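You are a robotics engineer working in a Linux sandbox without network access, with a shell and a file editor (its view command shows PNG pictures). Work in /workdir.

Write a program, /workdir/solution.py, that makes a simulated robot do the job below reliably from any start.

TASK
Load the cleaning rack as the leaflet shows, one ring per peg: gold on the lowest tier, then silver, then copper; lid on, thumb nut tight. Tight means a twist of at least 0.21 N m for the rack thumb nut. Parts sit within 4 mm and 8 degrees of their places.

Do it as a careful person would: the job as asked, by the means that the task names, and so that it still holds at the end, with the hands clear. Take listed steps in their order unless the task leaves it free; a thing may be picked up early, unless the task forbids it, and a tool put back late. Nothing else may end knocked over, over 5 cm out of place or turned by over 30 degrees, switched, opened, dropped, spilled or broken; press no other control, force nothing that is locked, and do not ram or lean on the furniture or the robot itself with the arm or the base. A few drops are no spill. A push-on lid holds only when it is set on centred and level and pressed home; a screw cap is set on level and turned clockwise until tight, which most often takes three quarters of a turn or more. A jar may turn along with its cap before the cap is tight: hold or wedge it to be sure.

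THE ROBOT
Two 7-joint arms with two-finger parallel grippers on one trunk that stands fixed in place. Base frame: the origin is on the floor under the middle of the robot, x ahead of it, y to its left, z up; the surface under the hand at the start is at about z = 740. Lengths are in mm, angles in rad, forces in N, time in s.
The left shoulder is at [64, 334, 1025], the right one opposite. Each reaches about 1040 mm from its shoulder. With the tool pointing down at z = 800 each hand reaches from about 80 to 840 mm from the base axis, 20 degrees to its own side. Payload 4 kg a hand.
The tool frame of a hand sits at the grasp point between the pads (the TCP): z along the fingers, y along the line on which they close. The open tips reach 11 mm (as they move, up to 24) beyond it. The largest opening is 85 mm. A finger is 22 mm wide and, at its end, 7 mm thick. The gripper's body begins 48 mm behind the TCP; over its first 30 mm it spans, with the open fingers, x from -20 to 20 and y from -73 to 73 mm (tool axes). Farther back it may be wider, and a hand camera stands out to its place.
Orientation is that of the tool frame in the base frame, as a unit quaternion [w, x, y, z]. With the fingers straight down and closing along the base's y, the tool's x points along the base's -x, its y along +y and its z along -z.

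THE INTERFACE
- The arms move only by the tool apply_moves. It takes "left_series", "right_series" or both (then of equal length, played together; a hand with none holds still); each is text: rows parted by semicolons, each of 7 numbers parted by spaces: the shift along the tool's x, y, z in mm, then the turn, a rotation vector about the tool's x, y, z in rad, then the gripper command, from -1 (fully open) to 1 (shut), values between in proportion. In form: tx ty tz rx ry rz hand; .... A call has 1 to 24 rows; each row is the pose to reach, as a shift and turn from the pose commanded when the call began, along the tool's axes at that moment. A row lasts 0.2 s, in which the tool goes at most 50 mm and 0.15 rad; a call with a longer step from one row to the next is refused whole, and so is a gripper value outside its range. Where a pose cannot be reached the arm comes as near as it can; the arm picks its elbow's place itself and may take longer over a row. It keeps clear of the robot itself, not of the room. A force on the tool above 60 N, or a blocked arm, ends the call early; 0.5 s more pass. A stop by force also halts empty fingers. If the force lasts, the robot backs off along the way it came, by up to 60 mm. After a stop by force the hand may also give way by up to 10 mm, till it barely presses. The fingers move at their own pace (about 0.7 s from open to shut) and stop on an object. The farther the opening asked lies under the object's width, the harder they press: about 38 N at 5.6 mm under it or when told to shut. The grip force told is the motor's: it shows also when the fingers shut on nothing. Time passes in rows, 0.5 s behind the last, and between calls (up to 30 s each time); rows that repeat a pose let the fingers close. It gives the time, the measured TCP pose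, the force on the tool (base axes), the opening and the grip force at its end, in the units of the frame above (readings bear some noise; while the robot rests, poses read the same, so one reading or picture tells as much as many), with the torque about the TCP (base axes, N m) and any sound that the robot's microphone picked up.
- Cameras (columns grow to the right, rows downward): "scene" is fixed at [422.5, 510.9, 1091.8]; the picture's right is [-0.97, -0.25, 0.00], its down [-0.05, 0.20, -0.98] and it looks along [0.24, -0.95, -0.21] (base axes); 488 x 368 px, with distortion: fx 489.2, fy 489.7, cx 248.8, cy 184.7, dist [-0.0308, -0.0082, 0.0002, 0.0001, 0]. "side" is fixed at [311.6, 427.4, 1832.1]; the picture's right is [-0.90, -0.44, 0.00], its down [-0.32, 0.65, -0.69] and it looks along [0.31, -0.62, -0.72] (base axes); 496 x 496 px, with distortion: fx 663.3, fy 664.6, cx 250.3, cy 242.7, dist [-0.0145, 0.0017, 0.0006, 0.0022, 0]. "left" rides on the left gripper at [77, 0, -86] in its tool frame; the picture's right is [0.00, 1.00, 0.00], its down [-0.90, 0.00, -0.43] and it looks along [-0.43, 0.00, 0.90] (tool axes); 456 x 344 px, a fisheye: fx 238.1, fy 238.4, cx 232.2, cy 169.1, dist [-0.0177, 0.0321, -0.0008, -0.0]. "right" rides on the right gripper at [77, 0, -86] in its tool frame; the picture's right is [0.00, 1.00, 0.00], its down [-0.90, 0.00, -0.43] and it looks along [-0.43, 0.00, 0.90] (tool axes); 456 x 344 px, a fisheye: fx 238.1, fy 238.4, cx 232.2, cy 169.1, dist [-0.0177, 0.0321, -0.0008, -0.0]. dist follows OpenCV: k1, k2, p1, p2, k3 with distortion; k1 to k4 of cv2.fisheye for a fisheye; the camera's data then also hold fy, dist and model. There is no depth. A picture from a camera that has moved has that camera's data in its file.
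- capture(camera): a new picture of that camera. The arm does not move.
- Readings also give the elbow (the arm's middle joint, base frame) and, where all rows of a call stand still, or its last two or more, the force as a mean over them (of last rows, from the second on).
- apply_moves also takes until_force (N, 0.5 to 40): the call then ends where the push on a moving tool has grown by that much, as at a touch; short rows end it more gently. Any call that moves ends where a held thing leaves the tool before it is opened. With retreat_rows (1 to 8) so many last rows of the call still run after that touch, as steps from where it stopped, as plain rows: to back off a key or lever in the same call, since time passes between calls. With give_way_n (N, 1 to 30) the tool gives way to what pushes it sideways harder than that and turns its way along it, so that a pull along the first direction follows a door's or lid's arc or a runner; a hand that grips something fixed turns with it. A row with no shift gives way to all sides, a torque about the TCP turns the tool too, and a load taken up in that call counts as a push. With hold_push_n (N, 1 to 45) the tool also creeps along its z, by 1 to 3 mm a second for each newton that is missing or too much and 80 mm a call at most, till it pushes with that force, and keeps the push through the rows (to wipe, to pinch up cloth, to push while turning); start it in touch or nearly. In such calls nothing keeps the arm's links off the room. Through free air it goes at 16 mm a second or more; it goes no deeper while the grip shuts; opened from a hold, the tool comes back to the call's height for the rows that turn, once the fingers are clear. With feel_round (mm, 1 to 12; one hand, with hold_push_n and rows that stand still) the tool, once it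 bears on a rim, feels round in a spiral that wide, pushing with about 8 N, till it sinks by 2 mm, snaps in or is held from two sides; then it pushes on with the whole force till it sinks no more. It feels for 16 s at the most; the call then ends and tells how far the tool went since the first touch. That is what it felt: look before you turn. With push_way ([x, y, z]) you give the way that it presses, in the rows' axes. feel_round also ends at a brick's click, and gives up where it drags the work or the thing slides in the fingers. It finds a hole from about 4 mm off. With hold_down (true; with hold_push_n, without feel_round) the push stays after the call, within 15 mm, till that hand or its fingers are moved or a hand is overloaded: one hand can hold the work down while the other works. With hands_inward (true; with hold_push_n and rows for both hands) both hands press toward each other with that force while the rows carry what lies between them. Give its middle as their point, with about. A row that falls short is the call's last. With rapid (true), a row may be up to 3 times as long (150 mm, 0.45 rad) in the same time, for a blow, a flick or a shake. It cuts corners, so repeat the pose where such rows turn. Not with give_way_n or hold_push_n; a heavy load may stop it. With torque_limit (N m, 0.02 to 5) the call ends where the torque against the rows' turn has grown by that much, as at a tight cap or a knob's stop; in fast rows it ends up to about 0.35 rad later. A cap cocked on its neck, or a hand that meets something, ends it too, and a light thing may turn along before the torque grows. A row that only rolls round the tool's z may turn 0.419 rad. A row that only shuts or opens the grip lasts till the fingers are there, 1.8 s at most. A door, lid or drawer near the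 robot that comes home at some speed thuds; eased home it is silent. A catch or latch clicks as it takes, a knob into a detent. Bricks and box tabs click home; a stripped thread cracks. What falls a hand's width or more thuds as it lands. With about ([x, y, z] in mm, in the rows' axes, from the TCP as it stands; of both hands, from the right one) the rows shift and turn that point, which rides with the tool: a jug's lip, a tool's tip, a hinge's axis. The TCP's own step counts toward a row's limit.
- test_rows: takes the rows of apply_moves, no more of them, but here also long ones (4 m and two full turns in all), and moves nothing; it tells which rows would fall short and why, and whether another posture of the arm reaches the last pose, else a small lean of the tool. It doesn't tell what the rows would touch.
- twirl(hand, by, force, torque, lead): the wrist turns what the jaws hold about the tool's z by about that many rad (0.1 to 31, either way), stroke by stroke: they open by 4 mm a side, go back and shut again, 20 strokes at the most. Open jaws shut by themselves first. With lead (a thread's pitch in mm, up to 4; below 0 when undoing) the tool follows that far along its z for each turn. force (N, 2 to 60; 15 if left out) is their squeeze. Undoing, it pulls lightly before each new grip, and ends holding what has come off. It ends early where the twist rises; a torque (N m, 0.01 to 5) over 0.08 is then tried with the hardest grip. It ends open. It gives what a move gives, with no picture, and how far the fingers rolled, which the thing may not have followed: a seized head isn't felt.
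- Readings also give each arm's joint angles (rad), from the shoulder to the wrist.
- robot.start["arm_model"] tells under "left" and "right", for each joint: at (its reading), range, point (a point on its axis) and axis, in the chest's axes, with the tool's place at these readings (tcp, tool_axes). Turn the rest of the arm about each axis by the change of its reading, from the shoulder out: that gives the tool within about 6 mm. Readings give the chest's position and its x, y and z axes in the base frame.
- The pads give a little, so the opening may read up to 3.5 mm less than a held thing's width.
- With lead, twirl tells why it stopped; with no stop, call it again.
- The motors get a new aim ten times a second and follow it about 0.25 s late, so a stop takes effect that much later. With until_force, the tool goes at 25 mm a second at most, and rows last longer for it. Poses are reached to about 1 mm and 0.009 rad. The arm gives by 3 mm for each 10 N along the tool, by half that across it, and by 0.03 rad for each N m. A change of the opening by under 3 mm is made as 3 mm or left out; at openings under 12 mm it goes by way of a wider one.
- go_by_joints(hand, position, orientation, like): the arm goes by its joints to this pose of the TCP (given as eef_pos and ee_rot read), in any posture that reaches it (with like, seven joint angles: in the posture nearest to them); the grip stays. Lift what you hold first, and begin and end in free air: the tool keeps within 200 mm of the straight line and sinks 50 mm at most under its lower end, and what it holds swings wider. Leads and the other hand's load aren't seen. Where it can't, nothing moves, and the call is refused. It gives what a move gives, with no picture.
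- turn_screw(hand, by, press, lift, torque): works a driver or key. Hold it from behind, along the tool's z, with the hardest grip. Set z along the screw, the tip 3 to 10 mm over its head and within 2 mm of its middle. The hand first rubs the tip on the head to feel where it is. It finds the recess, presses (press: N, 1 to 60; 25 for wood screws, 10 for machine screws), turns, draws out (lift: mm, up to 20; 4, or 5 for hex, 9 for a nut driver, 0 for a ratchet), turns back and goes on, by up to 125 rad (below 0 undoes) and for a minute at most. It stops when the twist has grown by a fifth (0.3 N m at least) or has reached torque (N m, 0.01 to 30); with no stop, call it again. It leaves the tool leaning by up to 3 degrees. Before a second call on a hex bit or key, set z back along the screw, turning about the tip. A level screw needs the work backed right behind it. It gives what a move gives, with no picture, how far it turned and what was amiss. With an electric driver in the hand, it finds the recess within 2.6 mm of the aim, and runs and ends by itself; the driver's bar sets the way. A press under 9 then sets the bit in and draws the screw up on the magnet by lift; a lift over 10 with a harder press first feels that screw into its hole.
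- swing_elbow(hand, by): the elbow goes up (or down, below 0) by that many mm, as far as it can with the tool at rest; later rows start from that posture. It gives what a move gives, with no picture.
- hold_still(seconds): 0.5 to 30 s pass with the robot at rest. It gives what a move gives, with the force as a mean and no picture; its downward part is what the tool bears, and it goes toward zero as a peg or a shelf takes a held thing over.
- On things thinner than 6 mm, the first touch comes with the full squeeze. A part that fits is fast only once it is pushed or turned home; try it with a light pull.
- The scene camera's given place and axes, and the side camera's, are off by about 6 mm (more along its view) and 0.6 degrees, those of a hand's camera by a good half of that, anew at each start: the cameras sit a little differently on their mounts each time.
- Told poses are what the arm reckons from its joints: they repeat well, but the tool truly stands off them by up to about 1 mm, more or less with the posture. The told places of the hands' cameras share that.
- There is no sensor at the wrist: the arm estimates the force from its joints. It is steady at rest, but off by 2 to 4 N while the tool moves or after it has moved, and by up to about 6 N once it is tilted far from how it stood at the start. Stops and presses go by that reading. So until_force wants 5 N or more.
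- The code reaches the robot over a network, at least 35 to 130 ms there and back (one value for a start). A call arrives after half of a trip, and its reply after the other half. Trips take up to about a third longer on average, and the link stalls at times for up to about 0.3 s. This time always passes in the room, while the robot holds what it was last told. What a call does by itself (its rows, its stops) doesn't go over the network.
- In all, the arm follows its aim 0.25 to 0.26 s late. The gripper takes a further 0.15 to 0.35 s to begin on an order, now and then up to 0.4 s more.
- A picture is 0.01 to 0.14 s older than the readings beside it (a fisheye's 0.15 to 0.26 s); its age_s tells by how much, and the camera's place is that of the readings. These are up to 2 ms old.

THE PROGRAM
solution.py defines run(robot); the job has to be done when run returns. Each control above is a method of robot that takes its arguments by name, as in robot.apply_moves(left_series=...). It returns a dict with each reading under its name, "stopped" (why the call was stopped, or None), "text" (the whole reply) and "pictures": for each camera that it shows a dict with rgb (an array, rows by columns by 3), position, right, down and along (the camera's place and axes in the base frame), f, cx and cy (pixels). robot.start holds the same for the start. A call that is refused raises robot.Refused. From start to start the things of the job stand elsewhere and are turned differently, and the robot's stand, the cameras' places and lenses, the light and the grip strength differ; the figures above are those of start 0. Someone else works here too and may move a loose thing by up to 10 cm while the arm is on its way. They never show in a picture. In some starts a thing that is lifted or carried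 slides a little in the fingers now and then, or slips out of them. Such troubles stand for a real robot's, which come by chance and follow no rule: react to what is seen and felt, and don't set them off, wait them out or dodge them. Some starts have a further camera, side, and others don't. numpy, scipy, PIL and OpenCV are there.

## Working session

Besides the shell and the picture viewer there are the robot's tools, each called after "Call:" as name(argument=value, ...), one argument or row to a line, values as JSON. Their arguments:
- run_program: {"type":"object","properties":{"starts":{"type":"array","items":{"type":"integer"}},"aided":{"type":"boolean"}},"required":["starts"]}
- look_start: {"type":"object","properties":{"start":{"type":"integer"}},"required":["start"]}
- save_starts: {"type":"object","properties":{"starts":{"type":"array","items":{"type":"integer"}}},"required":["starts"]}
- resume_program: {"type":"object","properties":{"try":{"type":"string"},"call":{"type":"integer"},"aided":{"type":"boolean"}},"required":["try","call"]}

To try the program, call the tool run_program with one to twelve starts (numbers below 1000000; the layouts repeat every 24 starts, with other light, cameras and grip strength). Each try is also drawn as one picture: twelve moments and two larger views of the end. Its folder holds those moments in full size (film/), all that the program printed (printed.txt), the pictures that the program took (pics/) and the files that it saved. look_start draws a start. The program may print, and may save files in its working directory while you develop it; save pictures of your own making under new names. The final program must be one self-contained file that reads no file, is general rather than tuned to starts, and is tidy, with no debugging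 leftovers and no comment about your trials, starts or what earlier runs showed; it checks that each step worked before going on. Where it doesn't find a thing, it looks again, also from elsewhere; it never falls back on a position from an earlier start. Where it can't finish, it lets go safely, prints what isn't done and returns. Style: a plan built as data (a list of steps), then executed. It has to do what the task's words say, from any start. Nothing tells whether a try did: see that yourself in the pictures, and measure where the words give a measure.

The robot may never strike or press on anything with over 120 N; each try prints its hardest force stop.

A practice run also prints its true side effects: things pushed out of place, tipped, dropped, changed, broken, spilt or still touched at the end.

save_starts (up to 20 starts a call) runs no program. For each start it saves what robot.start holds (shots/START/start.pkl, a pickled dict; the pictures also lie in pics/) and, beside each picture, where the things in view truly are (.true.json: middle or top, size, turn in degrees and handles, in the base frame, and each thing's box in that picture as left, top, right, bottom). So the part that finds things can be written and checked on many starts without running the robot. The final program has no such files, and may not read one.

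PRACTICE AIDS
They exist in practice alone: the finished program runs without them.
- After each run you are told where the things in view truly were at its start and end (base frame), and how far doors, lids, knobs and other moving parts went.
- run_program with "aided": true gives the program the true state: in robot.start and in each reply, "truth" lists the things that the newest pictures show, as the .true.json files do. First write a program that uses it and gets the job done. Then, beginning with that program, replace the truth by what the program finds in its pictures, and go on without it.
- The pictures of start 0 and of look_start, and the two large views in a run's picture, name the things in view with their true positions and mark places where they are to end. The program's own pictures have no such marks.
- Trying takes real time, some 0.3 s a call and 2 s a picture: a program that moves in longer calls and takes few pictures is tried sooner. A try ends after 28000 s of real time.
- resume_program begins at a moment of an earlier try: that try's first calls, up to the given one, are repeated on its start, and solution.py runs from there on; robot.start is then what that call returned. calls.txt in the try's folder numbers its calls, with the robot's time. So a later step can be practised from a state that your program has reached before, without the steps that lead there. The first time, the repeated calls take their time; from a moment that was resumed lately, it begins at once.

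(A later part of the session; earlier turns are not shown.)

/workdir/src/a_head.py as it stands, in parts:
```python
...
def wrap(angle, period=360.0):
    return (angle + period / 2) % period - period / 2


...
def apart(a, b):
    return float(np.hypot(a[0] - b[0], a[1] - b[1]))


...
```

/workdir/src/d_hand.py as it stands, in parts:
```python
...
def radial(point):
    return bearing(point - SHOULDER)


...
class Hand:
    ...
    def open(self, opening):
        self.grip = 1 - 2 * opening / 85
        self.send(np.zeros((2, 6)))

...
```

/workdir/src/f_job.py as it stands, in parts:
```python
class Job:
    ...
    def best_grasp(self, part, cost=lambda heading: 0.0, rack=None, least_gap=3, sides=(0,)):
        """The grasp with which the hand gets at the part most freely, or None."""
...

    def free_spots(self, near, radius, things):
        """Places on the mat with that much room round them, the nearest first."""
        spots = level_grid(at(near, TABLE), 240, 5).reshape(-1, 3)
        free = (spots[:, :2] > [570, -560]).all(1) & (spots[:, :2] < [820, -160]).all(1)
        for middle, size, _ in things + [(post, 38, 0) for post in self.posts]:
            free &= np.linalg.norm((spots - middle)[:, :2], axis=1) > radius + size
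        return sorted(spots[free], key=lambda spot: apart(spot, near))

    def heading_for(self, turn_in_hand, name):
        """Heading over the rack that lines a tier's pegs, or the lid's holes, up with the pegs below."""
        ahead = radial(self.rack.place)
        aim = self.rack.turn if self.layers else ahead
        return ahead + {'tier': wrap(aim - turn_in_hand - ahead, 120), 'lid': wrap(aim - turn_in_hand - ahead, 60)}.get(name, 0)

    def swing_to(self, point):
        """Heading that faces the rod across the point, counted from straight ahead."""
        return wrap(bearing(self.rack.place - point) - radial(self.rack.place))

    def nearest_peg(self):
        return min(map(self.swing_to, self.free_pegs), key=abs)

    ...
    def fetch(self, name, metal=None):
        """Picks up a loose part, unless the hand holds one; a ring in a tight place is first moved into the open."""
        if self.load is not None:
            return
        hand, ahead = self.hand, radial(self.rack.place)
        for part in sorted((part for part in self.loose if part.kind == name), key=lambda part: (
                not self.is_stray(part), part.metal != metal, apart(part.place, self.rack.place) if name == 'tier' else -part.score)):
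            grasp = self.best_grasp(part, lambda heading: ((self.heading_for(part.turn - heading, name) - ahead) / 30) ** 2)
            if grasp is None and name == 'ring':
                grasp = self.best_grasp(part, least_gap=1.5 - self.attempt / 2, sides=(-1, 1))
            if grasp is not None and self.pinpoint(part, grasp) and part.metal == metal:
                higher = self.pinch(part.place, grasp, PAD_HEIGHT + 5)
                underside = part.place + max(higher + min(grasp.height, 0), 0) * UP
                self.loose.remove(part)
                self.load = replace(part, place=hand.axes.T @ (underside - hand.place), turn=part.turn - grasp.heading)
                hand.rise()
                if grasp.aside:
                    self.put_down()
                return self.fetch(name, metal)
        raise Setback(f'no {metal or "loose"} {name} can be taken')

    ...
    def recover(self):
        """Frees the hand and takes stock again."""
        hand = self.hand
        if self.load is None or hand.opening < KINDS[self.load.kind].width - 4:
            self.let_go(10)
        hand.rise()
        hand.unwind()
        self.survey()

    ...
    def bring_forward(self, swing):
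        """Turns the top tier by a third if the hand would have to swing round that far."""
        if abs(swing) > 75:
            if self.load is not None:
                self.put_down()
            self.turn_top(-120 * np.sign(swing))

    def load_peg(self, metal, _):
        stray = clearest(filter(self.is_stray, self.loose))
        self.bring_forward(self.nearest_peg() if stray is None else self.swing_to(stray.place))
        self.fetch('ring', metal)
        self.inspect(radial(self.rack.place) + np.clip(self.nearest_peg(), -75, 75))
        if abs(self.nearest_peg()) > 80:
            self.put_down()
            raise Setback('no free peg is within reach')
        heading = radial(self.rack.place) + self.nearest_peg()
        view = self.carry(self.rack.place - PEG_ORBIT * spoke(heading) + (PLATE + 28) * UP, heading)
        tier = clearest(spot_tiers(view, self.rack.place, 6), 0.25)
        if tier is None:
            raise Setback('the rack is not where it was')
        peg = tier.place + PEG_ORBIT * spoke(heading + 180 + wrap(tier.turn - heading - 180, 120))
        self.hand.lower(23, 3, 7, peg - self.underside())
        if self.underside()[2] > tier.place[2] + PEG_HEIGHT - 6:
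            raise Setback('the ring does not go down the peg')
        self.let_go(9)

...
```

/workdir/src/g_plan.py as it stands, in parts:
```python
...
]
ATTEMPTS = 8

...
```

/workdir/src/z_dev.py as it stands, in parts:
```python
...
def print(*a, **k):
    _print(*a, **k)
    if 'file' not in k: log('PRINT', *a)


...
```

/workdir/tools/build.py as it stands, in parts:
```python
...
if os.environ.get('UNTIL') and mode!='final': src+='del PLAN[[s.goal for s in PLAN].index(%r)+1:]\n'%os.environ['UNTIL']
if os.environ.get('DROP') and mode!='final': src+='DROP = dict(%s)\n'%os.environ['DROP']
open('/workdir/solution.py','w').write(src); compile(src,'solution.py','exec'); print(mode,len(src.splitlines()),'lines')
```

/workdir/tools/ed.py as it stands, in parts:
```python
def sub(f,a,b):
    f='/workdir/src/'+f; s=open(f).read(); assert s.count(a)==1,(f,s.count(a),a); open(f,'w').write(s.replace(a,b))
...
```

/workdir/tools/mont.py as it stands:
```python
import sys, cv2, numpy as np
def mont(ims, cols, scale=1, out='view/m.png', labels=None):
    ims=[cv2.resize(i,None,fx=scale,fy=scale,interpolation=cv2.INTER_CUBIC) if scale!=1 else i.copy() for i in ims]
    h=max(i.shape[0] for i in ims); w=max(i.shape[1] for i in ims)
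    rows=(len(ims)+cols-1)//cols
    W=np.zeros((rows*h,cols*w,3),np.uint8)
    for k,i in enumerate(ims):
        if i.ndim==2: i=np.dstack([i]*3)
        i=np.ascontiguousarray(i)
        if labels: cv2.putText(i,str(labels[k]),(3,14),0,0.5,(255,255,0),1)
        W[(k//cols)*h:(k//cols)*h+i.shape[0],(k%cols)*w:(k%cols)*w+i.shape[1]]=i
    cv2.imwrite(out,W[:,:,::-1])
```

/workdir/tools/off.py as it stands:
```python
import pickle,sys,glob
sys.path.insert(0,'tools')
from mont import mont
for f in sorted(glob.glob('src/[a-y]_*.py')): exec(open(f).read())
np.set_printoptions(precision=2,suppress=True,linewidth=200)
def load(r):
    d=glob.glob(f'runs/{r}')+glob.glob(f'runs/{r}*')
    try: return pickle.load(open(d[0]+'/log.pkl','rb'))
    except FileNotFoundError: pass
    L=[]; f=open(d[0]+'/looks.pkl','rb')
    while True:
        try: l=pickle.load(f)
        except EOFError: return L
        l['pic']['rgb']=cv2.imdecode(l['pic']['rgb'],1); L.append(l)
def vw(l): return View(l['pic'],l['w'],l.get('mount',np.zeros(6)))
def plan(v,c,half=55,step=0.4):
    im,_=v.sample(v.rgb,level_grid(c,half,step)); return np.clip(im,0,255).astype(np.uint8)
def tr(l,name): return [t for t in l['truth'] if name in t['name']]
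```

View /workdir/view/m.png

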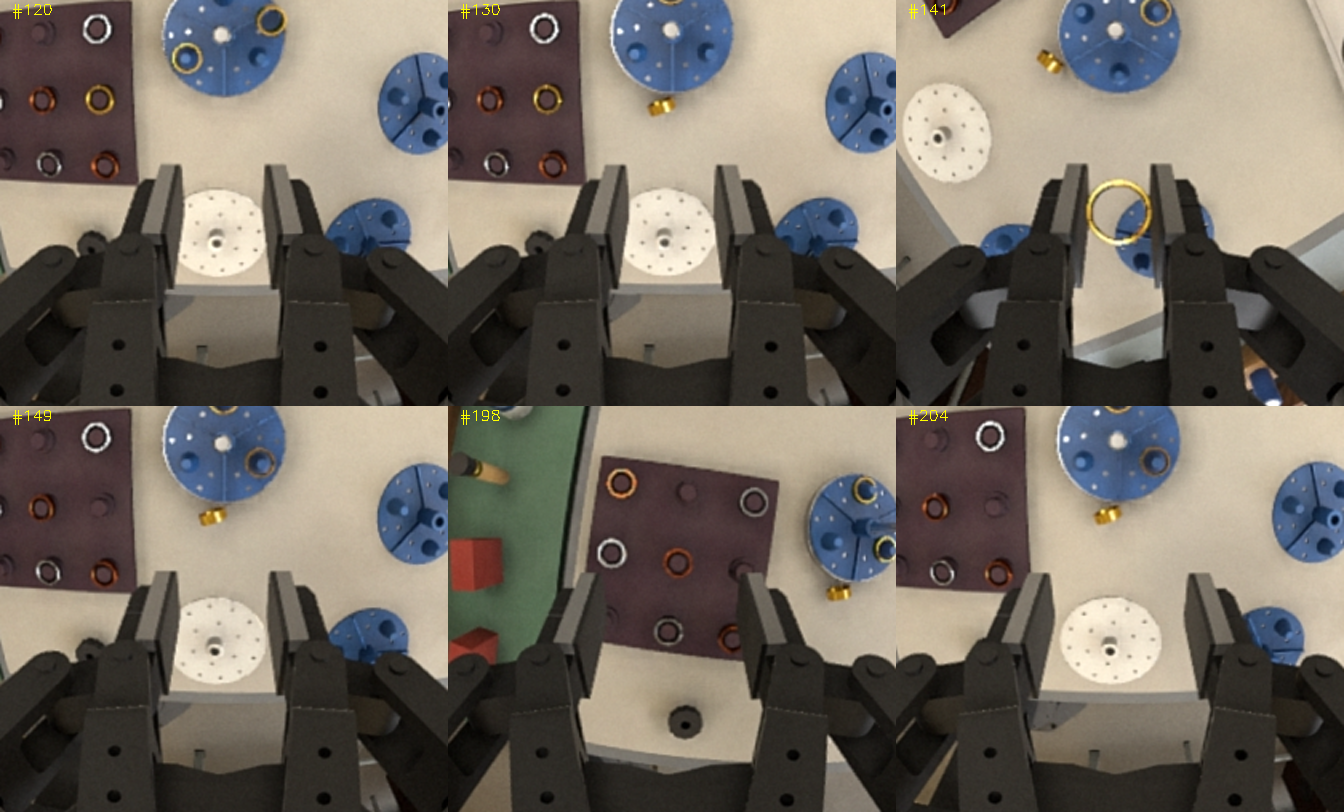

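```bash
cd /workdir; grep -n -B6 -A3 "left the tool" runs/022_start1/moves.txt | cut -c1-250; grep -n -B8 "left the tool" runs/022_start1/out.txt | cut -c1-200 | head -24; cat tools/t16.py | head -30; ls runs | wc -l
```

```text
111- 315.9 #156 pinch n 2 [ 747.3 -324.2  814.4] h -71 l 40 q [ 33  68  41  58   2  57 -87] f [-1.3  0.7  1.5] mz 0.32 w 36.5 0.0   
112- 318.3 #157 pinch n 9 [ 748.  -324.5  782.4] h -71 l 40 q [ 33  71  41  58   2  54 -89] f [-0.9  1.3  2.8] mz 0.37 w 35.8 0.1 {'until_force': 10}  
113- 319.7 #158 pinch n 2 [ 747.9 -324.5  782.5] h -71 l 40 q [ 33  71  41  58   2  54 -89] f [-1.1  1.3  3. ] mz 0.38 w 22.1 29.8   
114- 321.5 #159 load_peg n 6 [ 747.7 -324.5  945.8] h -71 l 40 q [ 32  58  42  52   4  69 -81] f [-1.   0.6  1.6] mz 0.23 w 22.1 29.9   
115- 325.9 #160 inspect n 19 [ 695.1 -466.9  944.2] h 63 l 12 q [-25  50 -19  52   3  75  64] f [0.2 0.1 1.4] mz 0.01 w 22.1 29.9   
116- 327.9 #162 load_peg n 6 [ 708.  -452.9  946.1] h 62 l 40 q [-44  52 -35  67 -14  56  82] f [-0.7  0.   0.2] mz -0.35 w 22.1 30.1   
117: 332.6 #163 load_peg n 9 [ 708.  -452.5  839.6] h 62 l 40 q [-45  60 -35  72 -13  45  88] f [-0.4 -1.1  0.6] mz 0.0 w 0.0 22.5 {'until_force': 12} stopped in row 8 (right hand): the held thing left the tool; the commanded pose is now the measured
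118- 333.8 #164 recover n 2 [ 708.  -452.4  839.6] h 62 l 40 q [-45  60 -35  72 -13  45  88] f [-0.4 -0.9  0.8] mz -0.02 w 9.9 0.2   
119- 335.2 #165 recover n 4 [ 707.7 -452.7  945.5] h 62 l 40 q [-44  52 -35  67 -14  56  81] f [-0.3 -1.2  0.5] mz -0.18 w 9.9 0.1   
120- 338.8 #166 survey n 15 [ 517.6 -571.5  945. ] h -16 l 25 q [ -3  21  26 109  -3  28 -15] f [-0.6  0.6  0.8] mz 0.05 w 9.9 0.1   
72-  304 #150 inspect L 2 tier[ 731.4 -422.3  783. ] 0.93 h-0.8 t112 e[0.4 0.7 0. ] rod [ 0.2 -0.7] e [0.6 1. ] free 3 nut False
73-  304 #150 == silver ring 1 on its peg
74-  306 #152   sight silver[ 749.9 -331.4  756. ] 0.75 h-1.5 t0 e[-0.1  0.6  0. ]
75-  315 #155   sight silver[ 750.3 -330.9  756. ] 0.92 h2.0 t0 e[0.3 1.1 0. ]
76-  315 #155  pinpoint silver[ 750.3 -330.9  756. ] 0.95 h0.3 t0 e[0.3 1.1 0. ] swing -70.04
77-  318 #157   lower [ 0.5 -0. ] 31.76 True z 782.40
78-  320 #158  pinch 22.10
79-  326 #161  inspect L 2 tier[ 731.3 -422.8  783. ] 0.95 h-0.5 t112 e[0.3 0.2 0. ] rod [-0.2 -0.8] e [0.1 0.4] free 3 nut False
80:  333 #163 PRINT silver ring 1 on its peg: not yet (stopped in row 8 (right hand): the held thing left the tool; the commanded pose is now the measured one)
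"""true in-hand pose at each look with a load"""
exec(open('tools/off.py').read())
for r in sorted(sum((glob.glob('runs/'+a+'*') for a in sys.argv[1:]),[])):
    out=[];last=None
    for l in load(r[5:]):
        if l['w']>33 or not l['truth']: last=None; continue
        t=min(l['truth'],key=lambda t:np.linalg.norm(np.array(t['centre'])-l['p']-l['R']@[-12,0,22]))
        q=l['R'].T@(np.array(t['centre'])-l['p'])
        if np.linalg.norm(q-[-12,0,22])>25 or 'stand' in t['name'] or l['tag']=='pinpoint': last=None; continue
        k=t['name'].split()[-1]; lean=np.degrees(np.arccos(-l['R'][2,2])); tilt=abs(t['tilt']-abs(40-lean))
        ref={'tier':[-9.5,0,22.5],'ring':[-9,0,22],'lid':[-9.5,0,22],'nut':[-7,0,22]}[k]
        if last is None: last=np.array(ref,float)
        if np.linalg.norm((q-last)[[0,2]])>3.2 or tilt>5: out.append('#%d %s %s %s tilt%d w%.1f'%(l['call'],l['tag'],k,(q-ref).round(1),tilt,l['w']))
        last=q
    print(r[5:],' | '.join(out))
67
```

```bash
cd /workdir; ls -d runs/*_start1 | tr '\n' ' '; python3 tools/t16.py 01 02 030 2>&1 | cut -c1-330
```

```text
runs/015_start1 runs/021_start1 runs/022_start1 runs/030_start1 runs/031_start1 runs/032_start1 010_start10 
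011_start10 
012_start10 
Traceback (most recent call last):
  File "/workdir/tools/t16.py", line 13, in <module>
    if np.linalg.norm((q-last)[[0,2]])>3.2 or tilt>5: out.append('#%d %s %s %s tilt%d w%.1f'%(l['call'],l['tag'],k,(q-ref).round(1),tilt,l['w']))
                                                                                              ~^^^^^^^^
KeyError: 'call'
```

```bash
cd /workdir; sed -i "s/l\['call'\]/l.get('call',0)/" tools/t16.py; python3 tools/t16.py 015 016 017 018 019 02 030 2>&1 | cut -c1-330
```

```text
Traceback (most recent call last):
  File "/workdir/tools/t16.py", line 5, in <module>
    for l in load(r[5:]):
             ~~~~^^^^^^^
  File "<string>", line 10, in load
FileNotFoundError: [Errno 2] No such file or directory: 'runs/015_start0/looks.pkl'
```

```bash
cd /workdir; python3 - <<'E'
s=open('tools/t16.py').read()
s=s.replace("    out=[];last=None\n","    out=[];last=None\n    if not glob.glob(r+'/lo*.pkl'): continue\n")
open('tools/t16.py','w').write(s)
E
python3 tools/t16.py 015 016 017 018 019 02 030 2>&1 | cut -c1-330
```

```text
016_start2 #0 over lid [-3.2  0.3  2.9] tilt0 w15.8
017_start2 #0 t nut [ 9.1  0.3 -3.8] tilt39 w30.2 | #0 t nut [ 8.8 -0.3 -3.7] tilt39 w30.2 | #0 t nut [ 9.   0.  -3.7] tilt39 w30.2 | #0 t nut [ 9.  -0.2 -3.7] tilt39 w30.2 | #0 t nut [ 8.3  0.6 -3.7] tilt39 w30.2 | #0 t nut [ 8.4  0.5 -3.7] tilt39 w30.2 | #0 t nut [ 8.7 -0.1 -2.8] tilt39 w30.2 | #0 t nut [ 9.1  0.5 -2.6] tilt39
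018_start2 #0 t nut [ 7.6  0.4 -2.3] tilt39 w30.2 | #0 t nut [ 6.9  0.9 -2.2] tilt39 w30.2 | #0 t nut [ 6.9  0.9 -2.2] tilt39 w30.2 | #0 t nut [ 7.   0.9 -2.3] tilt39 w30.2 | #0 t nut [ 7.1  0.9 -2.3] tilt39 w30.2 | #0 t nut [ 7.3  0.8 -2.5] tilt39 w29.9 | #0 t nut [ 7.2  0.7 -2.7] tilt39 w29.9 | #0 t nut [ 8.1 -0.2 -2.8] tilt39
019_start10 #0 t nut [ 6.7  0.3 -2.8] tilt39 w30.1 | #0 t nut [ 6.7  0.2 -2.8] tilt39 w30.1 | #0 t nut [ 6.7  0.3 -2.8] tilt39 w30.1 | #0 t nut [ 6.8  0.3 -2.9] tilt39 w30.1 | #0 t nut [ 6.9  0.3 -3. ] tilt39 w30.1 | #0 t nut [ 6.9  0.2 -3. ] tilt39 w30.1 | #0 t nut [ 6.9  0.4 -3.1] tilt39 w30.1 | #0 t nut [ 6.9  0.4 -3.2] tilt3
020_start0 #122 inspect ring [ 5.6  0.2 -4.9] tilt0 w22.0 | #162 inspect ring [ 6.5 -0.1 -5.4] tilt0 w22.0 | #327 inspect ring [ 3.7  0.3 -1.6] tilt0 w22.0 | #396 inspect ring [ 6.1 -0.1 -5.3] tilt0 w22.0
020_start3 
021_start1 #143 inspect tier [-3.4  0.1  5.5] tilt0 w16.0 | #154 survey tier [-6.   0.2 10. ] tilt1 w16.0 | #340 carry ring [-3.8 -0.1  0.8] tilt0 w22.1
021_start13 #379 inspect nut [-3.3  0.1  0.3] tilt0 w30.5
021_start15 #520 inspect nut [-3.2  0.3 -3.3] tilt0 w29.9
021_start17 
021_start21 #173 inspect tier [-5.1 -0.1  6.4] tilt0 w15.9 | #430 carry ring [-2.6  0.7  1.1] tilt0 w22.0
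021_start4 #124 inspect ring [ 2.7 -0.1 -4.3] tilt1 w22.8 | #127 carry ring [ 3.1 -0.3 -4.9] tilt34 w22.8 | #357 inspect nut [-2.4 -0.5 -2.5] tilt0 w30.4
021_start5 
021_start7 
022_start1 #52 inspect tier [-2.1 -0.3  3.7] tilt0 w16.3 | #161 inspect ring [-0.3  0.4  3.8] tilt2 w22.1
022_start10 
022_start11 
022_start2 #142 inspect tier [-3.9 -0.2  4.1] tilt0 w15.8
022_start21 
022_start6 
022_start8 
022_start9 #52 inspect tier [-3.4 -1.1 -0.2] tilt0 w16.0 | #267 inspect ring [-3.3  0.5 -1.8] tilt0 w22.1 | #349 inspect nut [-2.4 -1.1 -3.5] tilt0 w30.3
026_start6 
027_start6 
028_start10 
028_start12 
028_start14 
028_start16 #78 inspect ring [-2.4  0.8  3.5] tilt1 w22.0 | #247 regard tier [-2.6 -0.5  3.5] tilt0 w15.9
028_start18 
028_start19 
028_start2 #58 inspect tier [-3.4 -0.6  4.7] tilt4 w15.8
028_start20 
028_start22 
028_start23 #402 inspect nut [-2.1  0.2 -2.5] tilt0 w30.4
029_start14 
030_start1 #101 inspect ring [-0.1 -0.1 -5. ] tilt8 w22.1 | #132 inspect ring [ 1.5  0.4 -4.4] tilt0 w22.1 | #151 inspect ring [ 1.5  0.3 -4.3] tilt0 w22.1 | #232 inspect ring [ 1.9  0.2 -0.4] tilt123 w22.1 | #235 regard ring [ 1.3  0.3 -0.8] tilt179 w22.1 | #272 inspect ring [ 2.8 -0.1 -3.8] tilt0 w22.1 | #307 inspect ring [ 4.
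030_start16 #58 inspect tier [-1.8 -0.6  3.9] tilt0 w15.9 | #79 inspect ring [ 3.3 -0.7 -4. ] tilt0 w22.0 | #127 inspect ring [ 3.3 -0.6 -3.3] tilt0 w22.0 | #318 inspect ring [-0.3 -0.8  3.6] tilt0 w22.0 | #402 inspect ring [ 4.6 -0.6 -5.1] tilt0 w22.0 | #421 inspect ring [ 3.7 -0.2 -3.2] tilt0 w22.0 | #488 inspect tier [-6.3 -0
030_start22 #80 inspect ring [ 2.9  0.  -2.7] tilt0 w22.1 | #99 inspect ring [ 4.6 -0.  -2.6] tilt0 w22.1 | #144 inspect ring [ 3.6 -0.3 -2.5] tilt1 w22.1 | #186 inspect ring [ 3.1 -0.4 -3.2] tilt0 w22.1 | #237 inspect ring [ 1.9 -0.1  0.2] tilt124 w22.1 | #240 regard ring [ 3.1 -0.5  0.1] tilt179 w22.1 | #266 inspect ring [ 3.7
030_start5 #107 inspect ring [ 3.2  0.1 -5.2] tilt0 w21.9 | #140 inspect ring [ 2.8 -0.2 -4.9] tilt0 w21.9 | #173 inspect ring [ 2.3 -0.2 -5. ] tilt0 w21.9 | #240 inspect ring [ 2.5  0.1 -4.6] tilt0 w21.9 | #261 inspect ring [-0.5  0.8 -2.4] tilt125 w21.9 | #293 inspect ring [ 2.1 -0.4 -3.6] tilt0 w21.9 | #357 inspect ring [ 1.2
```

```bash
cd /workdir; python3 - <<'E'
exec(open('/workdir/tools/ed.py').read())
sub('f_job.py',"""            grasp = self.best_grasp(part, lambda heading: ((self.heading_for(part.turn - heading, name) - ahead) / 30) ** 2)
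            if grasp is None and name == 'ring':
                grasp = self.best_grasp(part, least_gap=1.5 - self.attempt / 2, sides=(-1, 1))
""","""            grasp = self.grasp_to_fetch(part)
""")
sub('f_job.py',"        hand, ahead = self.hand, radial(self.rack.place)\n        for part in sorted(","        hand = self.hand\n        for part in sorted(")
sub('f_job.py',"""    def free_spots(self""",'''    def grasp_to_fetch(self, part):
        """A grasp that leaves little to turn over the rack; a ring in a tight place is taken by its wall."""
        ahead = radial(self.rack.place)
        grasp = self.best_grasp(part, lambda heading: ((self.heading_for(part.turn - heading, part.kind) - ahead) / 30) ** 2)
        if grasp is None and part.kind == 'ring':
            return self.best_grasp(part, least_gap=1.5 - self.attempt / 2, sides=(-1, 1))
        return grasp

    def free_spots(self''')
sub('f_job.py',"""        self.bring_forward(self.nearest_peg() if stray is None else self.swing_to(stray.place))
""","""        if stray is None or self.grasp_to_fetch(stray) is None:
            self.bring_forward(self.nearest_peg() if stray is None else self.swing_to(stray.place))
""")
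E
sed -i 's/^ATTEMPTS = 8/ATTEMPTS = 8/' src/g_plan.py
cat >> src/z_dev.py <<'E'
E
python3 - <<'E'
s=open('/workdir/tools/build.py').read()
s=s.replace("if os.environ.get('DROP')","if os.environ.get('ATT') and mode!='final': src+='ATTEMPTS = %s\\n'%os.environ['ATT']\nif os.environ.get('DROP')")
open('/workdir/tools/build.py','w').write(s)
E
ATT=3 PLANT='33,55' UNTIL='tier 1 in line' python3 tools/build.py resume 028_start2 'gold ring 2 on its peg'
```

```text
call 89
resume 1218 lines
```

Call:
resume_program(
  try="028_start2",
  call=89,
  aided=true,
)

```text
start 2: the program ran to its end; ended at 371 s after 97 calls; force stops 0; side effects: none; picture: runs/035_start2/film.png
truly, at the start (base frame, mm): cleaning rack stand middle [742.0, -329.0, 807.0], turned 141.0 degrees; peg tier middle [555.0, -467.0, 756.0], turned -62.0 degrees; plain gold ring middle [640.0, -128.0, 760.0], turned -90.0 degrees; plain gold ring middle [695.0, -232.0, 760.0], turned -90.0 degrees; plain gold ring middle [749.0, -179.0, 760.0], turned -86.0 degrees; peg tier middle [689.0, -506.0, 756.0], turned -73.0 degrees; plain silver ring middle [640.0, -180.0, 760.0], turned -90.0 degrees; plain silver ring middle [695.0, -128.0, 760.0], turned -90.0 degrees; plain silver ring middle [750.0, -232.0, 760.0], turned -90.0 degrees; peg tier middle [820.0, -495.0, 756.0], turned -40.0 degrees; plain copper ring middle [640.0, -232.0, 760.0], turned -90.0 degrees; plain copper ring middle [695.0, -180.0, 760.0], turned -90.0 degrees; plain copper ring middle [750.0, -128.0, 760.0], turned -90.0 degrees; rack lid middle [568.0, -323.0, 749.0], turned 22.0 degrees; rack thumb nut middle [556.0, -207.0, 749.0], turned 140.0 degrees; rouge bar middle [585.0, -15.0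, 767.0], turned -96.0 degrees
truly, at the end (base frame, mm): cleaning rack stand middle [742.0, -329.0, 807.0], turned 141.0 degrees; peg tier middle [555.0, -467.0, 756.0], turned -62.0 degrees; plain gold ring middle [728.0, -303.0, 759.0], turned -139.0 degrees; plain gold ring middle [726.0, -356.0, 759.0], turned -34.0 degrees; plain gold ring middle [774.0, -330.0, 759.0], turned 45.0 degrees; peg tier middle [689.0, -506.0, 756.0], turned -73.0 degrees; plain silver ring middle [640.0, -180.0, 760.0], turned -90.0 degrees; plain silver ring middle [695.0, -128.0, 760.0], turned -90.0 degrees; plain silver ring middle [750.0, -232.0, 760.0], turned -90.0 degrees; peg tier middle [742.0, -330.0, 767.0], turned -152.0 degrees; plain copper ring middle [640.0, -232.0, 760.0], turned -90.0 degrees; plain copper ring middle [695.0, -180.0, 760.0], turned -90.0 degrees; plain copper ring middle [750.0, -128.0, 760.0], turned -90.0 degrees; rack lid middle [568.0, -323.0, 749.0], turned 22.0 degrees; rack thumb nut middle [556.0, -207.0, 749.0], turned 140.0 degrees; transformer cover middle [565.0, -670.0, 766.0], turned -90.0 degrees
The rack is loaded and the nut took 0.00 N m.
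```

```bash
cd /workdir; cut -c1-200 runs/035_start2/out.txt | sed -n 9,60p
```

```text
  222 #118 survey rack tier[ 742.  -330.5  752. ] 1.18 h1.7 t1 e[ 1.  -1.5  0. ] ((tier, 689, -508, 1.60), (tier, 555, -468, 1.00), (lid, 569, -324, 1.60), (nut, 556, -208, 1.00), (silver, 750, -234, 
  225 #120 inspect L 1 tier[ 742.5 -330.   752. ] 0.72 h2.4 t1 e[ 1.5 -1.   0. ] rod [-0.1 -0.1] e [ 0.5 -1.2] free 2 nut False (STRAY, gold[ 754.7 -364.9  755. ] 0.56 h-16.4 t0 e[-0.3 -1.9  2. ])
  225 #120 == gold ring 2 on its peg
  234 #123   sight gold[ 755.9 -364.3  755. ] 0.62 h-0.3 t0 e[ 0.9 -1.3  2. ]
  234 #123  pinpoint True gold[ 755.9 -364.3  755. ] 0.56 h-16.4 t0 e[ 0.9 -1.3  2. ] swing 69.94 wall
  238 #125   lower [10.1 -3.6] 33.63 True z 785.00
  240 #126  pinch 2.90 
  254 #130   lower  38 False z 769.70
  258 #132  put_down
  260 #134   sight gold[ 649.7 -356.   756. ] 0.46 h-8.7 t0 e[-4.3  0.  16. ]
  268 #137   sight gold[ 655.  -356.9  740. ] 0.53 h1.5 t0 e[ 1.  -0.9  0. ]
  268 #137  pinpoint True gold[ 655.  -356.9  740. ] 1.00 h-16.4 t0 e[ 1.  -0.9  0. ] swing -19.91 
  272 #139   lower [ 4.6 -0.2] 50.76 False z 764.40
  274 #141  pinch 22.00 touched 2.3
  281 #145  inspect L 1 tier[ 742.7 -330.7  752. ] 0.93 h0.9 t118 e[ 0.7 -1.7  0. ] rod [ 0.5 -0.4] e [ 1.2 -2.1] free 2 nut False
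  289 #148  regard gold[ 727.2 -359.6  782.6] 1.00 h-16.4 t-58 e[ 1.2 -1.6 -0.4] hold [-12.4   2.3  22.8] tilt 0
  292 #149  lower [-1.   3.4] 23 True z 785.60
  298 #153 inspect L 1 tier[ 740.9 -329.6  752. ] 0.88 h0.1 t118 e[-1.1 -0.6  0. ] rod [0.7 0.1] e [-0.4 -0.5] free 1 nut False
  298 #153 == gold ring 3 on its peg
  310 #157    lower [-0.2 -0.8] 19.38 True z 793.70
  312 #158   pinch 15.80 
  323 #163   inspect L 1 tier[ 742.4 -330.6  752. ] 0.85 h1.4 t118 e[ 0.4 -0.6  0. ] rod [-0.6  0.7] e [-0.2 -0.9] free 1 nut False
  323 #163  turn_top
  325 #165   sight gold[ 695.3 -233.5  756. ] 0.85 h1.5 t0 e[ 0.3 -1.5  0. ]
  333 #168   sight gold[ 695.5 -233.3  756. ] 0.96 h1.4 t0 e[ 0.5 -1.3  0. ]
  333 #168  pinpoint True gold[ 695.5 -233.3  756. ] 1.00 h0.4 t0 e[ 0.5 -1.3  0. ] swing -5.06 
  336 #170   lower [-0.6 -0.3] 34.36 True z 778.30
  338 #171  pinch 22.00 
  342 #174  inspect L 1 tier[ 743.5 -330.5  752. ] 0.84 h1.4 t118 e[ 1.5 -0.5  0. ] rod [-0.4 -0.1] e [ 1.1 -1.6] free 1 nut False
  351 #177  regard gold[ 726.9 -358.3  782. ] 1.00 h0.4 t-58 e[ 0.9 -1.3  0. ] hold [-9.2  2.1 21.2] tilt 0
  354 #178  lower [-0.1  1.1] 23 True z 782.70
  366 #182  unwind [ -3.  16.   1. 103.  -2.  37.   5.]
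  368 #184 inspect L 1 tier[ 743.2 -330.7  752. ] 0.77 h1.3 t118 e[ 1.2 -0.7  0. ] rod [-0.8  0.7] e [ 0.4 -1.1] free 0 nut False
  368 #184 == tier 1 in line
  371 #186 PRINT The rack is loaded and the nut took 0.00 N m.
  371 #186 END looks 23 cpu 6.41
```

```bash
cd /workdir; LOOK=1 UNTIL='tier 2 in line' python3 tools/build.py resume 022_start1 'silver ring 2 on its peg'
```

```text
call 199
resume 1217 lines
```

Call:
resume_program(
  try="022_start1",
  call=199,
  aided=true,
)

```text
start 1: the program ran to its end; ended at 953 s after 300 calls; force stops 0; side effects: none; picture: runs/036_start1/film.png
truly, at the start (base frame, mm): cleaning rack stand middle [732.0, -424.0, 807.0], turned -86.0 degrees; peg tier middle [565.0, -580.0, 756.0], turned 45.0 degrees; plain gold ring middle [640.0, -228.0, 760.0], turned -90.0 degrees; plain gold ring middle [695.0, -332.0, 760.0], turned -90.0 degrees; plain gold ring middle [750.0, -280.0, 760.0], turned -90.0 degrees; peg tier middle [705.0, -595.0, 756.0], turned -65.0 degrees; plain silver ring middle [640.0, -280.0, 760.0], turned -90.0 degrees; plain silver ring middle [695.0, -228.0, 760.0], turned -90.0 degrees; plain silver ring middle [750.0, -332.0, 760.0], turned -90.0 degrees; peg tier middle [820.0, -595.0, 756.0], turned -40.0 degrees; plain copper ring middle [640.0, -332.0, 760.0], turned -90.0 degrees; plain copper ring middle [695.0, -280.0, 760.0], turned -90.0 degrees; plain copper ring middle [750.0, -228.0, 760.0], turned -90.0 degrees; rack lid middle [569.0, -430.0, 749.0], turned -94.0 degrees; rack thumb nut middle [832.0, -380.0, 749.0], turned -30.0 degrees; rouge bar middle [585.0, -115.0, 767.0], turned -96.0 degrees
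truly, at the end (base frame, mm): cleaning rack stand middle [735.0, -423.0, 807.0], turned -82.0 degrees; peg tier middle [565.0, -580.0, 756.0], turned 45.0 degrees; plain gold ring middle [767.0, -424.0, 759.0], turned 42.0 degrees; plain gold ring middle [721.0, -395.0, 759.0], turned -109.0 degrees; plain gold ring middle [718.0, -448.0, 759.0], turned -78.0 degrees; peg tier middle [735.0, -423.0, 767.0], turned -153.0 degrees; plain silver ring middle [721.0, -450.0, 790.0], turned -80.0 degrees; plain silver ring middle [767.0, -421.0, 790.0], turned 93.0 degrees; plain silver ring middle [719.0, -396.0, 790.0], turned 79.0 degrees; peg tier middle [735.0, -422.0, 798.0], turned -26.0 degrees; plain copper ring middle [640.0, -332.0, 760.0], turned -90.0 degrees; plain copper ring middle [695.0, -280.0, 760.0], turned -90.0 degrees; plain copper ring middle [750.0, -228.0, 760.0], turned -90.0 degrees; rack lid middle [569.0, -430.0, 749.0], turned -94.0 degrees; rack thumb nut middle [832.0, -380.0, 749.0], turned -30.0 degrees; rouge bar middle [585.0, -115.0, 767.0], turned -96.0 degrees
silver ring 3 on its peg: not yet (no silver ring can be taken)
silver ring 3 on its peg: not yet (no silver ring can be taken)
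silver ring 3 on its peg: not yet (no silver ring can be taken)
silver ring 3 on its peg: not yet (no silver ring can be taken)
silver ring 3 on its peg: not yet (no free peg is within reach)
The rack is loaded and the nut took 0.00 N m.
```

```bash
cd /workdir; cut -c1-200 runs/036_start1/out.txt | grep -v "sight\|pinpoint True copper" | head -70
```

```text
  392 #201 inspect L 2 tier[ 732.4 -422.5  783. ] 0.84 h0.1 t114 e[1.4 1.5 1. ] rod [-0.7 -0.8] e [0.6 0.7] free 2 nut False (STRAY, silver[ 733.9 -444.9  786. ] 0.40 h-7.5 t0 e[-1.1 -0.9  2. ])
  392 #201 == silver ring 2 on its peg
  403 #205    lower [ 0.3 -1.1] 19.78 True z 824.60
  404 #206   pinch 16.00 
  417 #212   inspect L 2 tier[ 732.7 -420.8  783. ] 0.90 h-0.8 t113 e[0.7 1.2 0. ] rod [-0.9 -0.4] e [-0.2  0.8] free 2 nut False (STRAY, silver[ 713.  -411.5  786. ] 0.36 h-18.6 t0 e[-0.   2.5  1. ])
  417 #212  turn_top
  427 #217  pinpoint True silver[ 695.  -227.4  756. ] 0.83 h0.2 t0 e[0.  0.6 0. ] swing -14.98 
  431 #219   lower [-0.7 -0. ] 33.56 True z 778.60
  432 #220  pinch 22.10 
  436 #222    REFUSED go_by_joints it found no way there; nothing moved
  443 #224    NOTE  ['right hand out of reach, approached as far as the arm can: row 1']
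  448 #225   unwind [ -4.  16.  -1. 103.  -1.  36.   4.]
  450 #227  inspect L 2 tier[ 732.9 -421.5  783. ] 0.90 h-0.7 t113 e[0.9 0.5 0. ] rod [-0.1 -0.3] e [0.8 0.2] free 2 nut False (STRAY, silver[ 713.8 -412.3  786. ] 0.40 h-24.2 t0 e[0.8 1.7 1. ])
  457 #230  regard silver[ 715.1 -444.8  813.5] 0.83 h0.2 t-53 e[0.1 1.2 1.5] hold [-8.2 -0.1 22.8] tilt 0
  460 #231  lower [-0.5 -1.1] 23 True z 813.50
  466 #235 inspect L 2 tier[ 732.9 -420.4  783. ] 0.86 h-1.2 t113 e[0.9 1.6 0. ] rod [-0.1 -0.6] e [0.8 1. ] free 1 nut False
  466 #235 == silver ring 3 on its peg
  476 #239    lower [-0.4  0.3] 19.88 True z 824.80
  478 #240   pinch 16.00 
  489 #245   inspect L 2 tier[ 734.9 -421.3  783. ] 0.91 h-0.6 t113 e[-0.1  0.7  0. ] rod [ 0.2 -1. ] e [1.1 0.7] free 1 nut False (STRAY, silver[ 736.7 -443.2  786. ] 0.64 h-11.8 t0 e[-0.3 -0.2  1. ]
  489 #245  turn_top
  523 #262 PRINT silver ring 3 on its peg: not yet (no silver ring can be taken)
  531 #266  unwind [ -3.  16.  -1. 103.  -1.  37.   4.]
  545 #278  survey rack tier[ 734.7 -421.   783. ] 1.05 h-0.8 t113 e[-0.3  1.   0. ] ((tier, 565, -578, 0.90), (lid, 569, -429, 1.10), (nut, 830, -378, 0.90), (copper, 639, -330, 0.60), (copper, 749, 
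  545 #278 recover
  548 #280 inspect L 2 tier[ 734.7 -421.1  783. ] 0.84 h-0.9 t113 e[-0.3  0.9  0. ] rod [-0.7 -0.9] e [0. 1.] free 1 nut False (STRAY, silver[ 736.3 -442.8  786. ] 0.45 h-6.0 t0 e[-0.7  0.2  1. ])
  559 #284    lower [ 0.7 -0.7] 19.58 True z 824.70
  561 #285   pinch 16.00 
  575 #292   inspect L 2 tier[ 733.  -420.8  783. ] 0.84 h-0.8 t113 e[-0.   1.2  0. ] rod [-0.7 -0.8] e [-0.7  0.4] free 1 nut False (STRAY, silver[ 714.  -411.8  786. ] 0.39 h-25.8 t0 e[1.  2.2 1. ])
  575 #292  turn_top
  577 #294  pinpoint False silver[ 749.8 -101.3  756. ] 0.29 h21.0 t0 swing 40.00 
  580 #296  pinpoint False silver[ 832.5 -377.5  756. ] 0.22 h-49.3 t0 swing -65.00 
  600 #304   unwind [ -3.  16.  -0. 103.  -2.  36.   4.]
  622 #315 PRINT silver ring 3 on its peg: not yet (no silver ring can be taken)
  630 #319  unwind [ -4.  16.  -1. 103.  -2.  36.   4.]
  644 #331  survey rack tier[ 732.5 -421.3  783. ] 1.05 h1.5 t114 e[-0.5  0.7  0. ] ((tier, 565, -578, 1.50), (lid, 569, -428, 1.10), (nut, 830, -381, 0.70), (copper, 695, -279, 0.70), (copper, 638, -
  644 #331 recover
  647 #333 inspect L 2 tier[ 733.3 -420.8  783. ] 0.88 h-0.2 t113 e[0.3 1.2 0. ] rod [ 0.6 -0.6] e [0.9 0.6] free 1 nut False (STRAY, silver[ 713.5 -412.8  786. ] 0.32 h9.1 t0 e[0.5 1.2 1. ])
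  649 #335  pinpoint False silver[ 735.5 -284.4  756. ] 0.27 h-29.9 t0 swing 15.00 
  651 #337  pinpoint False silver[762.  -95.7 756. ] 0.23 h24.3 t0 swing -35.00 
  686 #354 PRINT silver ring 3 on its peg: not yet (no silver ring can be taken)
  695 #358  unwind [ -3.  16.   1. 103.  -3.  37.   5.]
  710 #370  survey rack tier[ 732.8 -420.8  783. ] 1.25 h-1.1 t113 e[-0.2  1.2  0. ] ((tier, 564, -578, 1.30), (lid, 569, -428, 1.20), (nut, 830, -379, 0.90), (copper, 750, -227, 0.90), (copper, 640, 
  710 #370 recover
  712 #372 inspect L 2 tier[ 732.4 -421.3  783. ] 0.88 h-1.1 t113 e[-0.6  0.7  0. ] rod [ 0.  -0.6] e [-0.6  0.2] free 1 nut False (STRAY, silver[ 713.3 -412.1  786. ] 0.34 h-23.5 t0 e[0.3 1.9 1. ])
  747 #389 PRINT silver ring 3 on its peg: not yet (no silver ring can be taken)
  756 #393  unwind [ -4.  16.  -1. 103.  -2.  37.   5.]
  770 #405  survey rack tier[ 732.  -419.9  783. ] 0.96 h-1.0 t48 e[-1.   2.1  0. ] ((tier, 565, -579, 1.00), (lid, 569, -428, 1.10), (nut, 831, -380, 0.70), (copper, 695, -278, 0.90), (copper, 750, -
  770 #405 recover
  772 #407 inspect L 2 tier[ 732.6 -421.2  783. ] 0.84 h-1.3 t113 e[-0.4  0.8  0. ] rod [ 0.1 -0.9] e [-0.3 -0.1] free 1 nut False (STRAY, silver[ 712.9 -412.   786. ] 0.36 h-18.3 t0 e[-0.1  2.   1. ]
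  780 #410  pinpoint True silver[ 714.  -412.1  786. ] 0.36 h-18.3 t0 e[1.  1.9 1. ] swing -45.00 wall
  784 #412   lower [-6.8 -6.6] 34.13 True z 815.80
  786 #413  pinch 3.80 
  799 #417   lower  38 True z 768.00
  802 #419  put_down
  811 #424  pinpoint True silver[ 650.8 -467.3  740. ] 1.00 h-18.3 t0 e[0.8 0.7 0. ] swing -9.99 
  815 #426   lower [ 1.2 -0.9] 49.56 False z 764.50
  817 #428  pinch 22.10 touched 2.4
  822 #431  inspect L 2 tier[ 734.  -420.6  783. ] 0.89 h-0.8 t114 e[1.  1.4 0. ] rod [-0.1 -0.8] e [0.9 0.6] free 1 nut False
  835 #434   lower  38 False z 765.70
  840 #437  put_down
  840 #437 PRINT silver ring 3 on its peg: not yet (no free peg is within reach)
  846 #440  unwind [ -2.  16.   2. 103.  -3.  36.   6.]
  860 #452  survey rack tier[ 732.9 -421.7  783. ] 1.20 h-0.2 t115 e[-0.1  0.3  0. ] ((tier, 565, -578, 1.60), (lid, 569, -428, 1.20), (nut, 829, -380, 0.60), (nut, 552, -746, 0.30), (copper, 749, -22
  860 #452 recover
  863 #454 inspect L 2 tier[ 734.  -421.4  783. ] 0.86 h0.2 t114 e[1.  0.6 0. ] rod [0. 0.] e [1.  0.6] free 1 nut False
  874 #458    lower [0.  0.2] 20.58 True z 824.80
  876 #459   pinch 16.00 
  889 #466   inspect L 2 tier[ 735.9 -421.8  783. ] 0.86 h-0.2 t114 e[-0.1  1.2  0. ] rod [-0.3 -0.6] e [0.6 0.6] free 1 nut False
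  889 #466  turn_top
```

```bash
cd /workdir; cat > tools/t28.py <<'E'
"""true yaws of stand and stacked tiers at each inspect, when they change"""
exec(open('tools/off.py').read())
for r in sys.argv[1:]:
    L=load(r); last={}; out=[]
    for l in L:
        s=tr(l,'stand')
        if not s: continue
        s=s[0]; cur={'S':s['yaw']}
        for t in l['truth']:
            if apart(t['centre'],s['centre'])<5 and t['name'] in('peg tier','rack lid') and t['centre'][2]<860: cur['T%d'%round((t['centre'][2]-736)/30)]=t['yaw']
        ch={k:v for k,v in cur.items() if k not in last or abs(wrap(v-last[k]))>=2}
        if ch: out.append('#%d '%l['call']+' '.join('%s%s'%(k,'%+d'%wrap(v-last[k]) if k in last else '=%d'%v) for k,v in ch.items())); last.update(ch)
    print(r,' | '.join(out),'  END',{k:int(v%120) for k,v in last.items()})
E
python3 tools/t28.py 036_start1 028_start2 028_start10 028_start12 028_start16 028_start18 028_start19 028_start20 029_start14 030_start5 030_start1 030_start16 030_start22
```

```text
036_start1 #201 S=-86 T1=-158 T2=-36 | #212 T2-121 | #245 S+3 T1+4 T2+120 | #292 T2-119 | #466 T2+120 | #496 T2+10   END {'S': 37, 'T1': 86, 'T2': 94}
028_start2 #5 S=141 | #70 T1=-29 | #120 T1+121 | #159 T2=-30 | #209 S-2 T2-119 T1-2 | #253 T3=-29 | #303 T3+120 | #345 T4=31 | #448 S-2 T3-2 T2-2 T4-2   END {'S': 17, 'T1': 90, 'T2': 89, 'T3': 89, 'T4': 29}
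028_start10 #5 S=-140 | #67 T1=-33 | #115 T1-121 | #155 T2=-34 | #205 T2-121 | #244 T3=84 | #292 T3-121 | #333 T4=-97 | #529 S-4 T3-5 T1-5 T2-4 T4-6 | #683 S-56 T3-56 T1-56 T2-56 T4-56   END {'S': 40, 'T1': 25, 'T2': 25, 'T3': 22, 'T4': 81}
028_start12 #5 S=67 | #67 T1=-33 | #115 T1-120 | #172 T2=-34 | #222 S-4 T1-4 T2-121 | #262 T3=-34 | #310 T3-121 | #351 T4=-94 | #363 S+2 T3+3 T1+2 T2+3 T4+3 | #471 S-2 T3-4 T1-2 T2-3 T4-4   END {'S': 63, 'T1': 83, 'T2': 85, 'T3': 84, 'T4': 25}
028_start16 #5 S=131 | #67 T1=-34 | #115 T1-119 | #161 T2=-33 | #211 T2+120 | #247 T3=89 | #301 T3+122 | #337 T4=-151 | #446 T4-2   END {'S': 11, 'T1': 87, 'T2': 87, 'T3': 91, 'T4': 87}
028_start18 #5 S=114 | #69 T1=-38 | #119 T1+121 | #158 T2=-37 | #206 T2+120 | #245 T3=-157 | #295 T3+119 | #336 T4=142 | #459 S-8 T3-9 T2-9 T1-8 T4-9   END {'S': 106, 'T1': 75, 'T2': 74, 'T3': 73, 'T4': 13}
028_start19 #5 S=-146 | #67 T1=-33 | #117 T1+123 | #169 T2=-30 | #217 T2+123 | #259 T3=93 | #309 T3+122 | #349 T4=35 | #467 S-9 T3-10 T1-10 T2-9 T4-11   END {'S': 85, 'T1': 80, 'T2': 84, 'T3': 85, 'T4': 24}
028_start20 #5 S=-108 | #68 T1=-39 | #116 T1-122 | #156 T2=-40 | #206 T2-120 | #246 T3=80 | #296 T3-121 | #335 T4=139 | #346 S-2 T3-2 T2-2 T4-2 | #450 S-4 T3-4 T2-4 T1-5 T4-4   END {'S': 6, 'T1': 74, 'T2': 74, 'T3': 73, 'T4': 13}
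029_start14 #362 S=-115 T3=90 T2=94 T1=94 T4=-30 | #468 T3-2 T2-2 T4-2   END {'S': 5, 'T3': 88, 'T2': 92, 'T1': 94, 'T4': 88}
030_start5 #5 S=-7 | #67 T1=-40 | #162 T1+119 | #201 T2=79 | #377 T2-120 | #390 T2-5 | #415 T2-9 | #465 T1-7 T2-9 | #495 T2+24 | #516 T3=-40 | #566 T3+120 | #637 T4=19 | #847 S-3 T3-4 T1-3 T2-3 T4-4   END {'S': 110, 'T1': 69, 'T2': 77, 'T3': 76, 'T4': 15}
030_start1 #5 S=-86 | #90 T1=-37 | #181 T1+120 | #261 T2=-37 | #325 T2+121 | #367 T3=84 | #430 S+8 T3+121 T1+8 T2+7 | #503 T4=-96   END {'S': 42, 'T1': 91, 'T2': 91, 'T3': 85, 'T4': 24}
030_start16 #5 S=131 | #64 T1=-36 | #147 T1-121 | #362 T2=-34 | #439 T1-2 T2-121 | #497 T3=85 | #545 S-2 T3-121 | #586 T4=-155 | #719 S-2 T3-2 T1-3 T2-3 T4-3   END {'S': 7, 'T1': 78, 'T2': 82, 'T3': 82, 'T4': 82}
030_start22 #5 S=54 | #69 T1=-30 | #133 T1+119 | #175 T2=-31 | #255 T2+115 | #286 T2+5 | #306 T3=-30 | #354 S+4 T3+118 T2+4 T1+4 | #397 T4=148 | #513 S-6 T3-6 T2-6 T1-6 T4-6   END {'S': 52, 'T1': 87, 'T2': 87, 'T3': 82, 'T4': 22}
```

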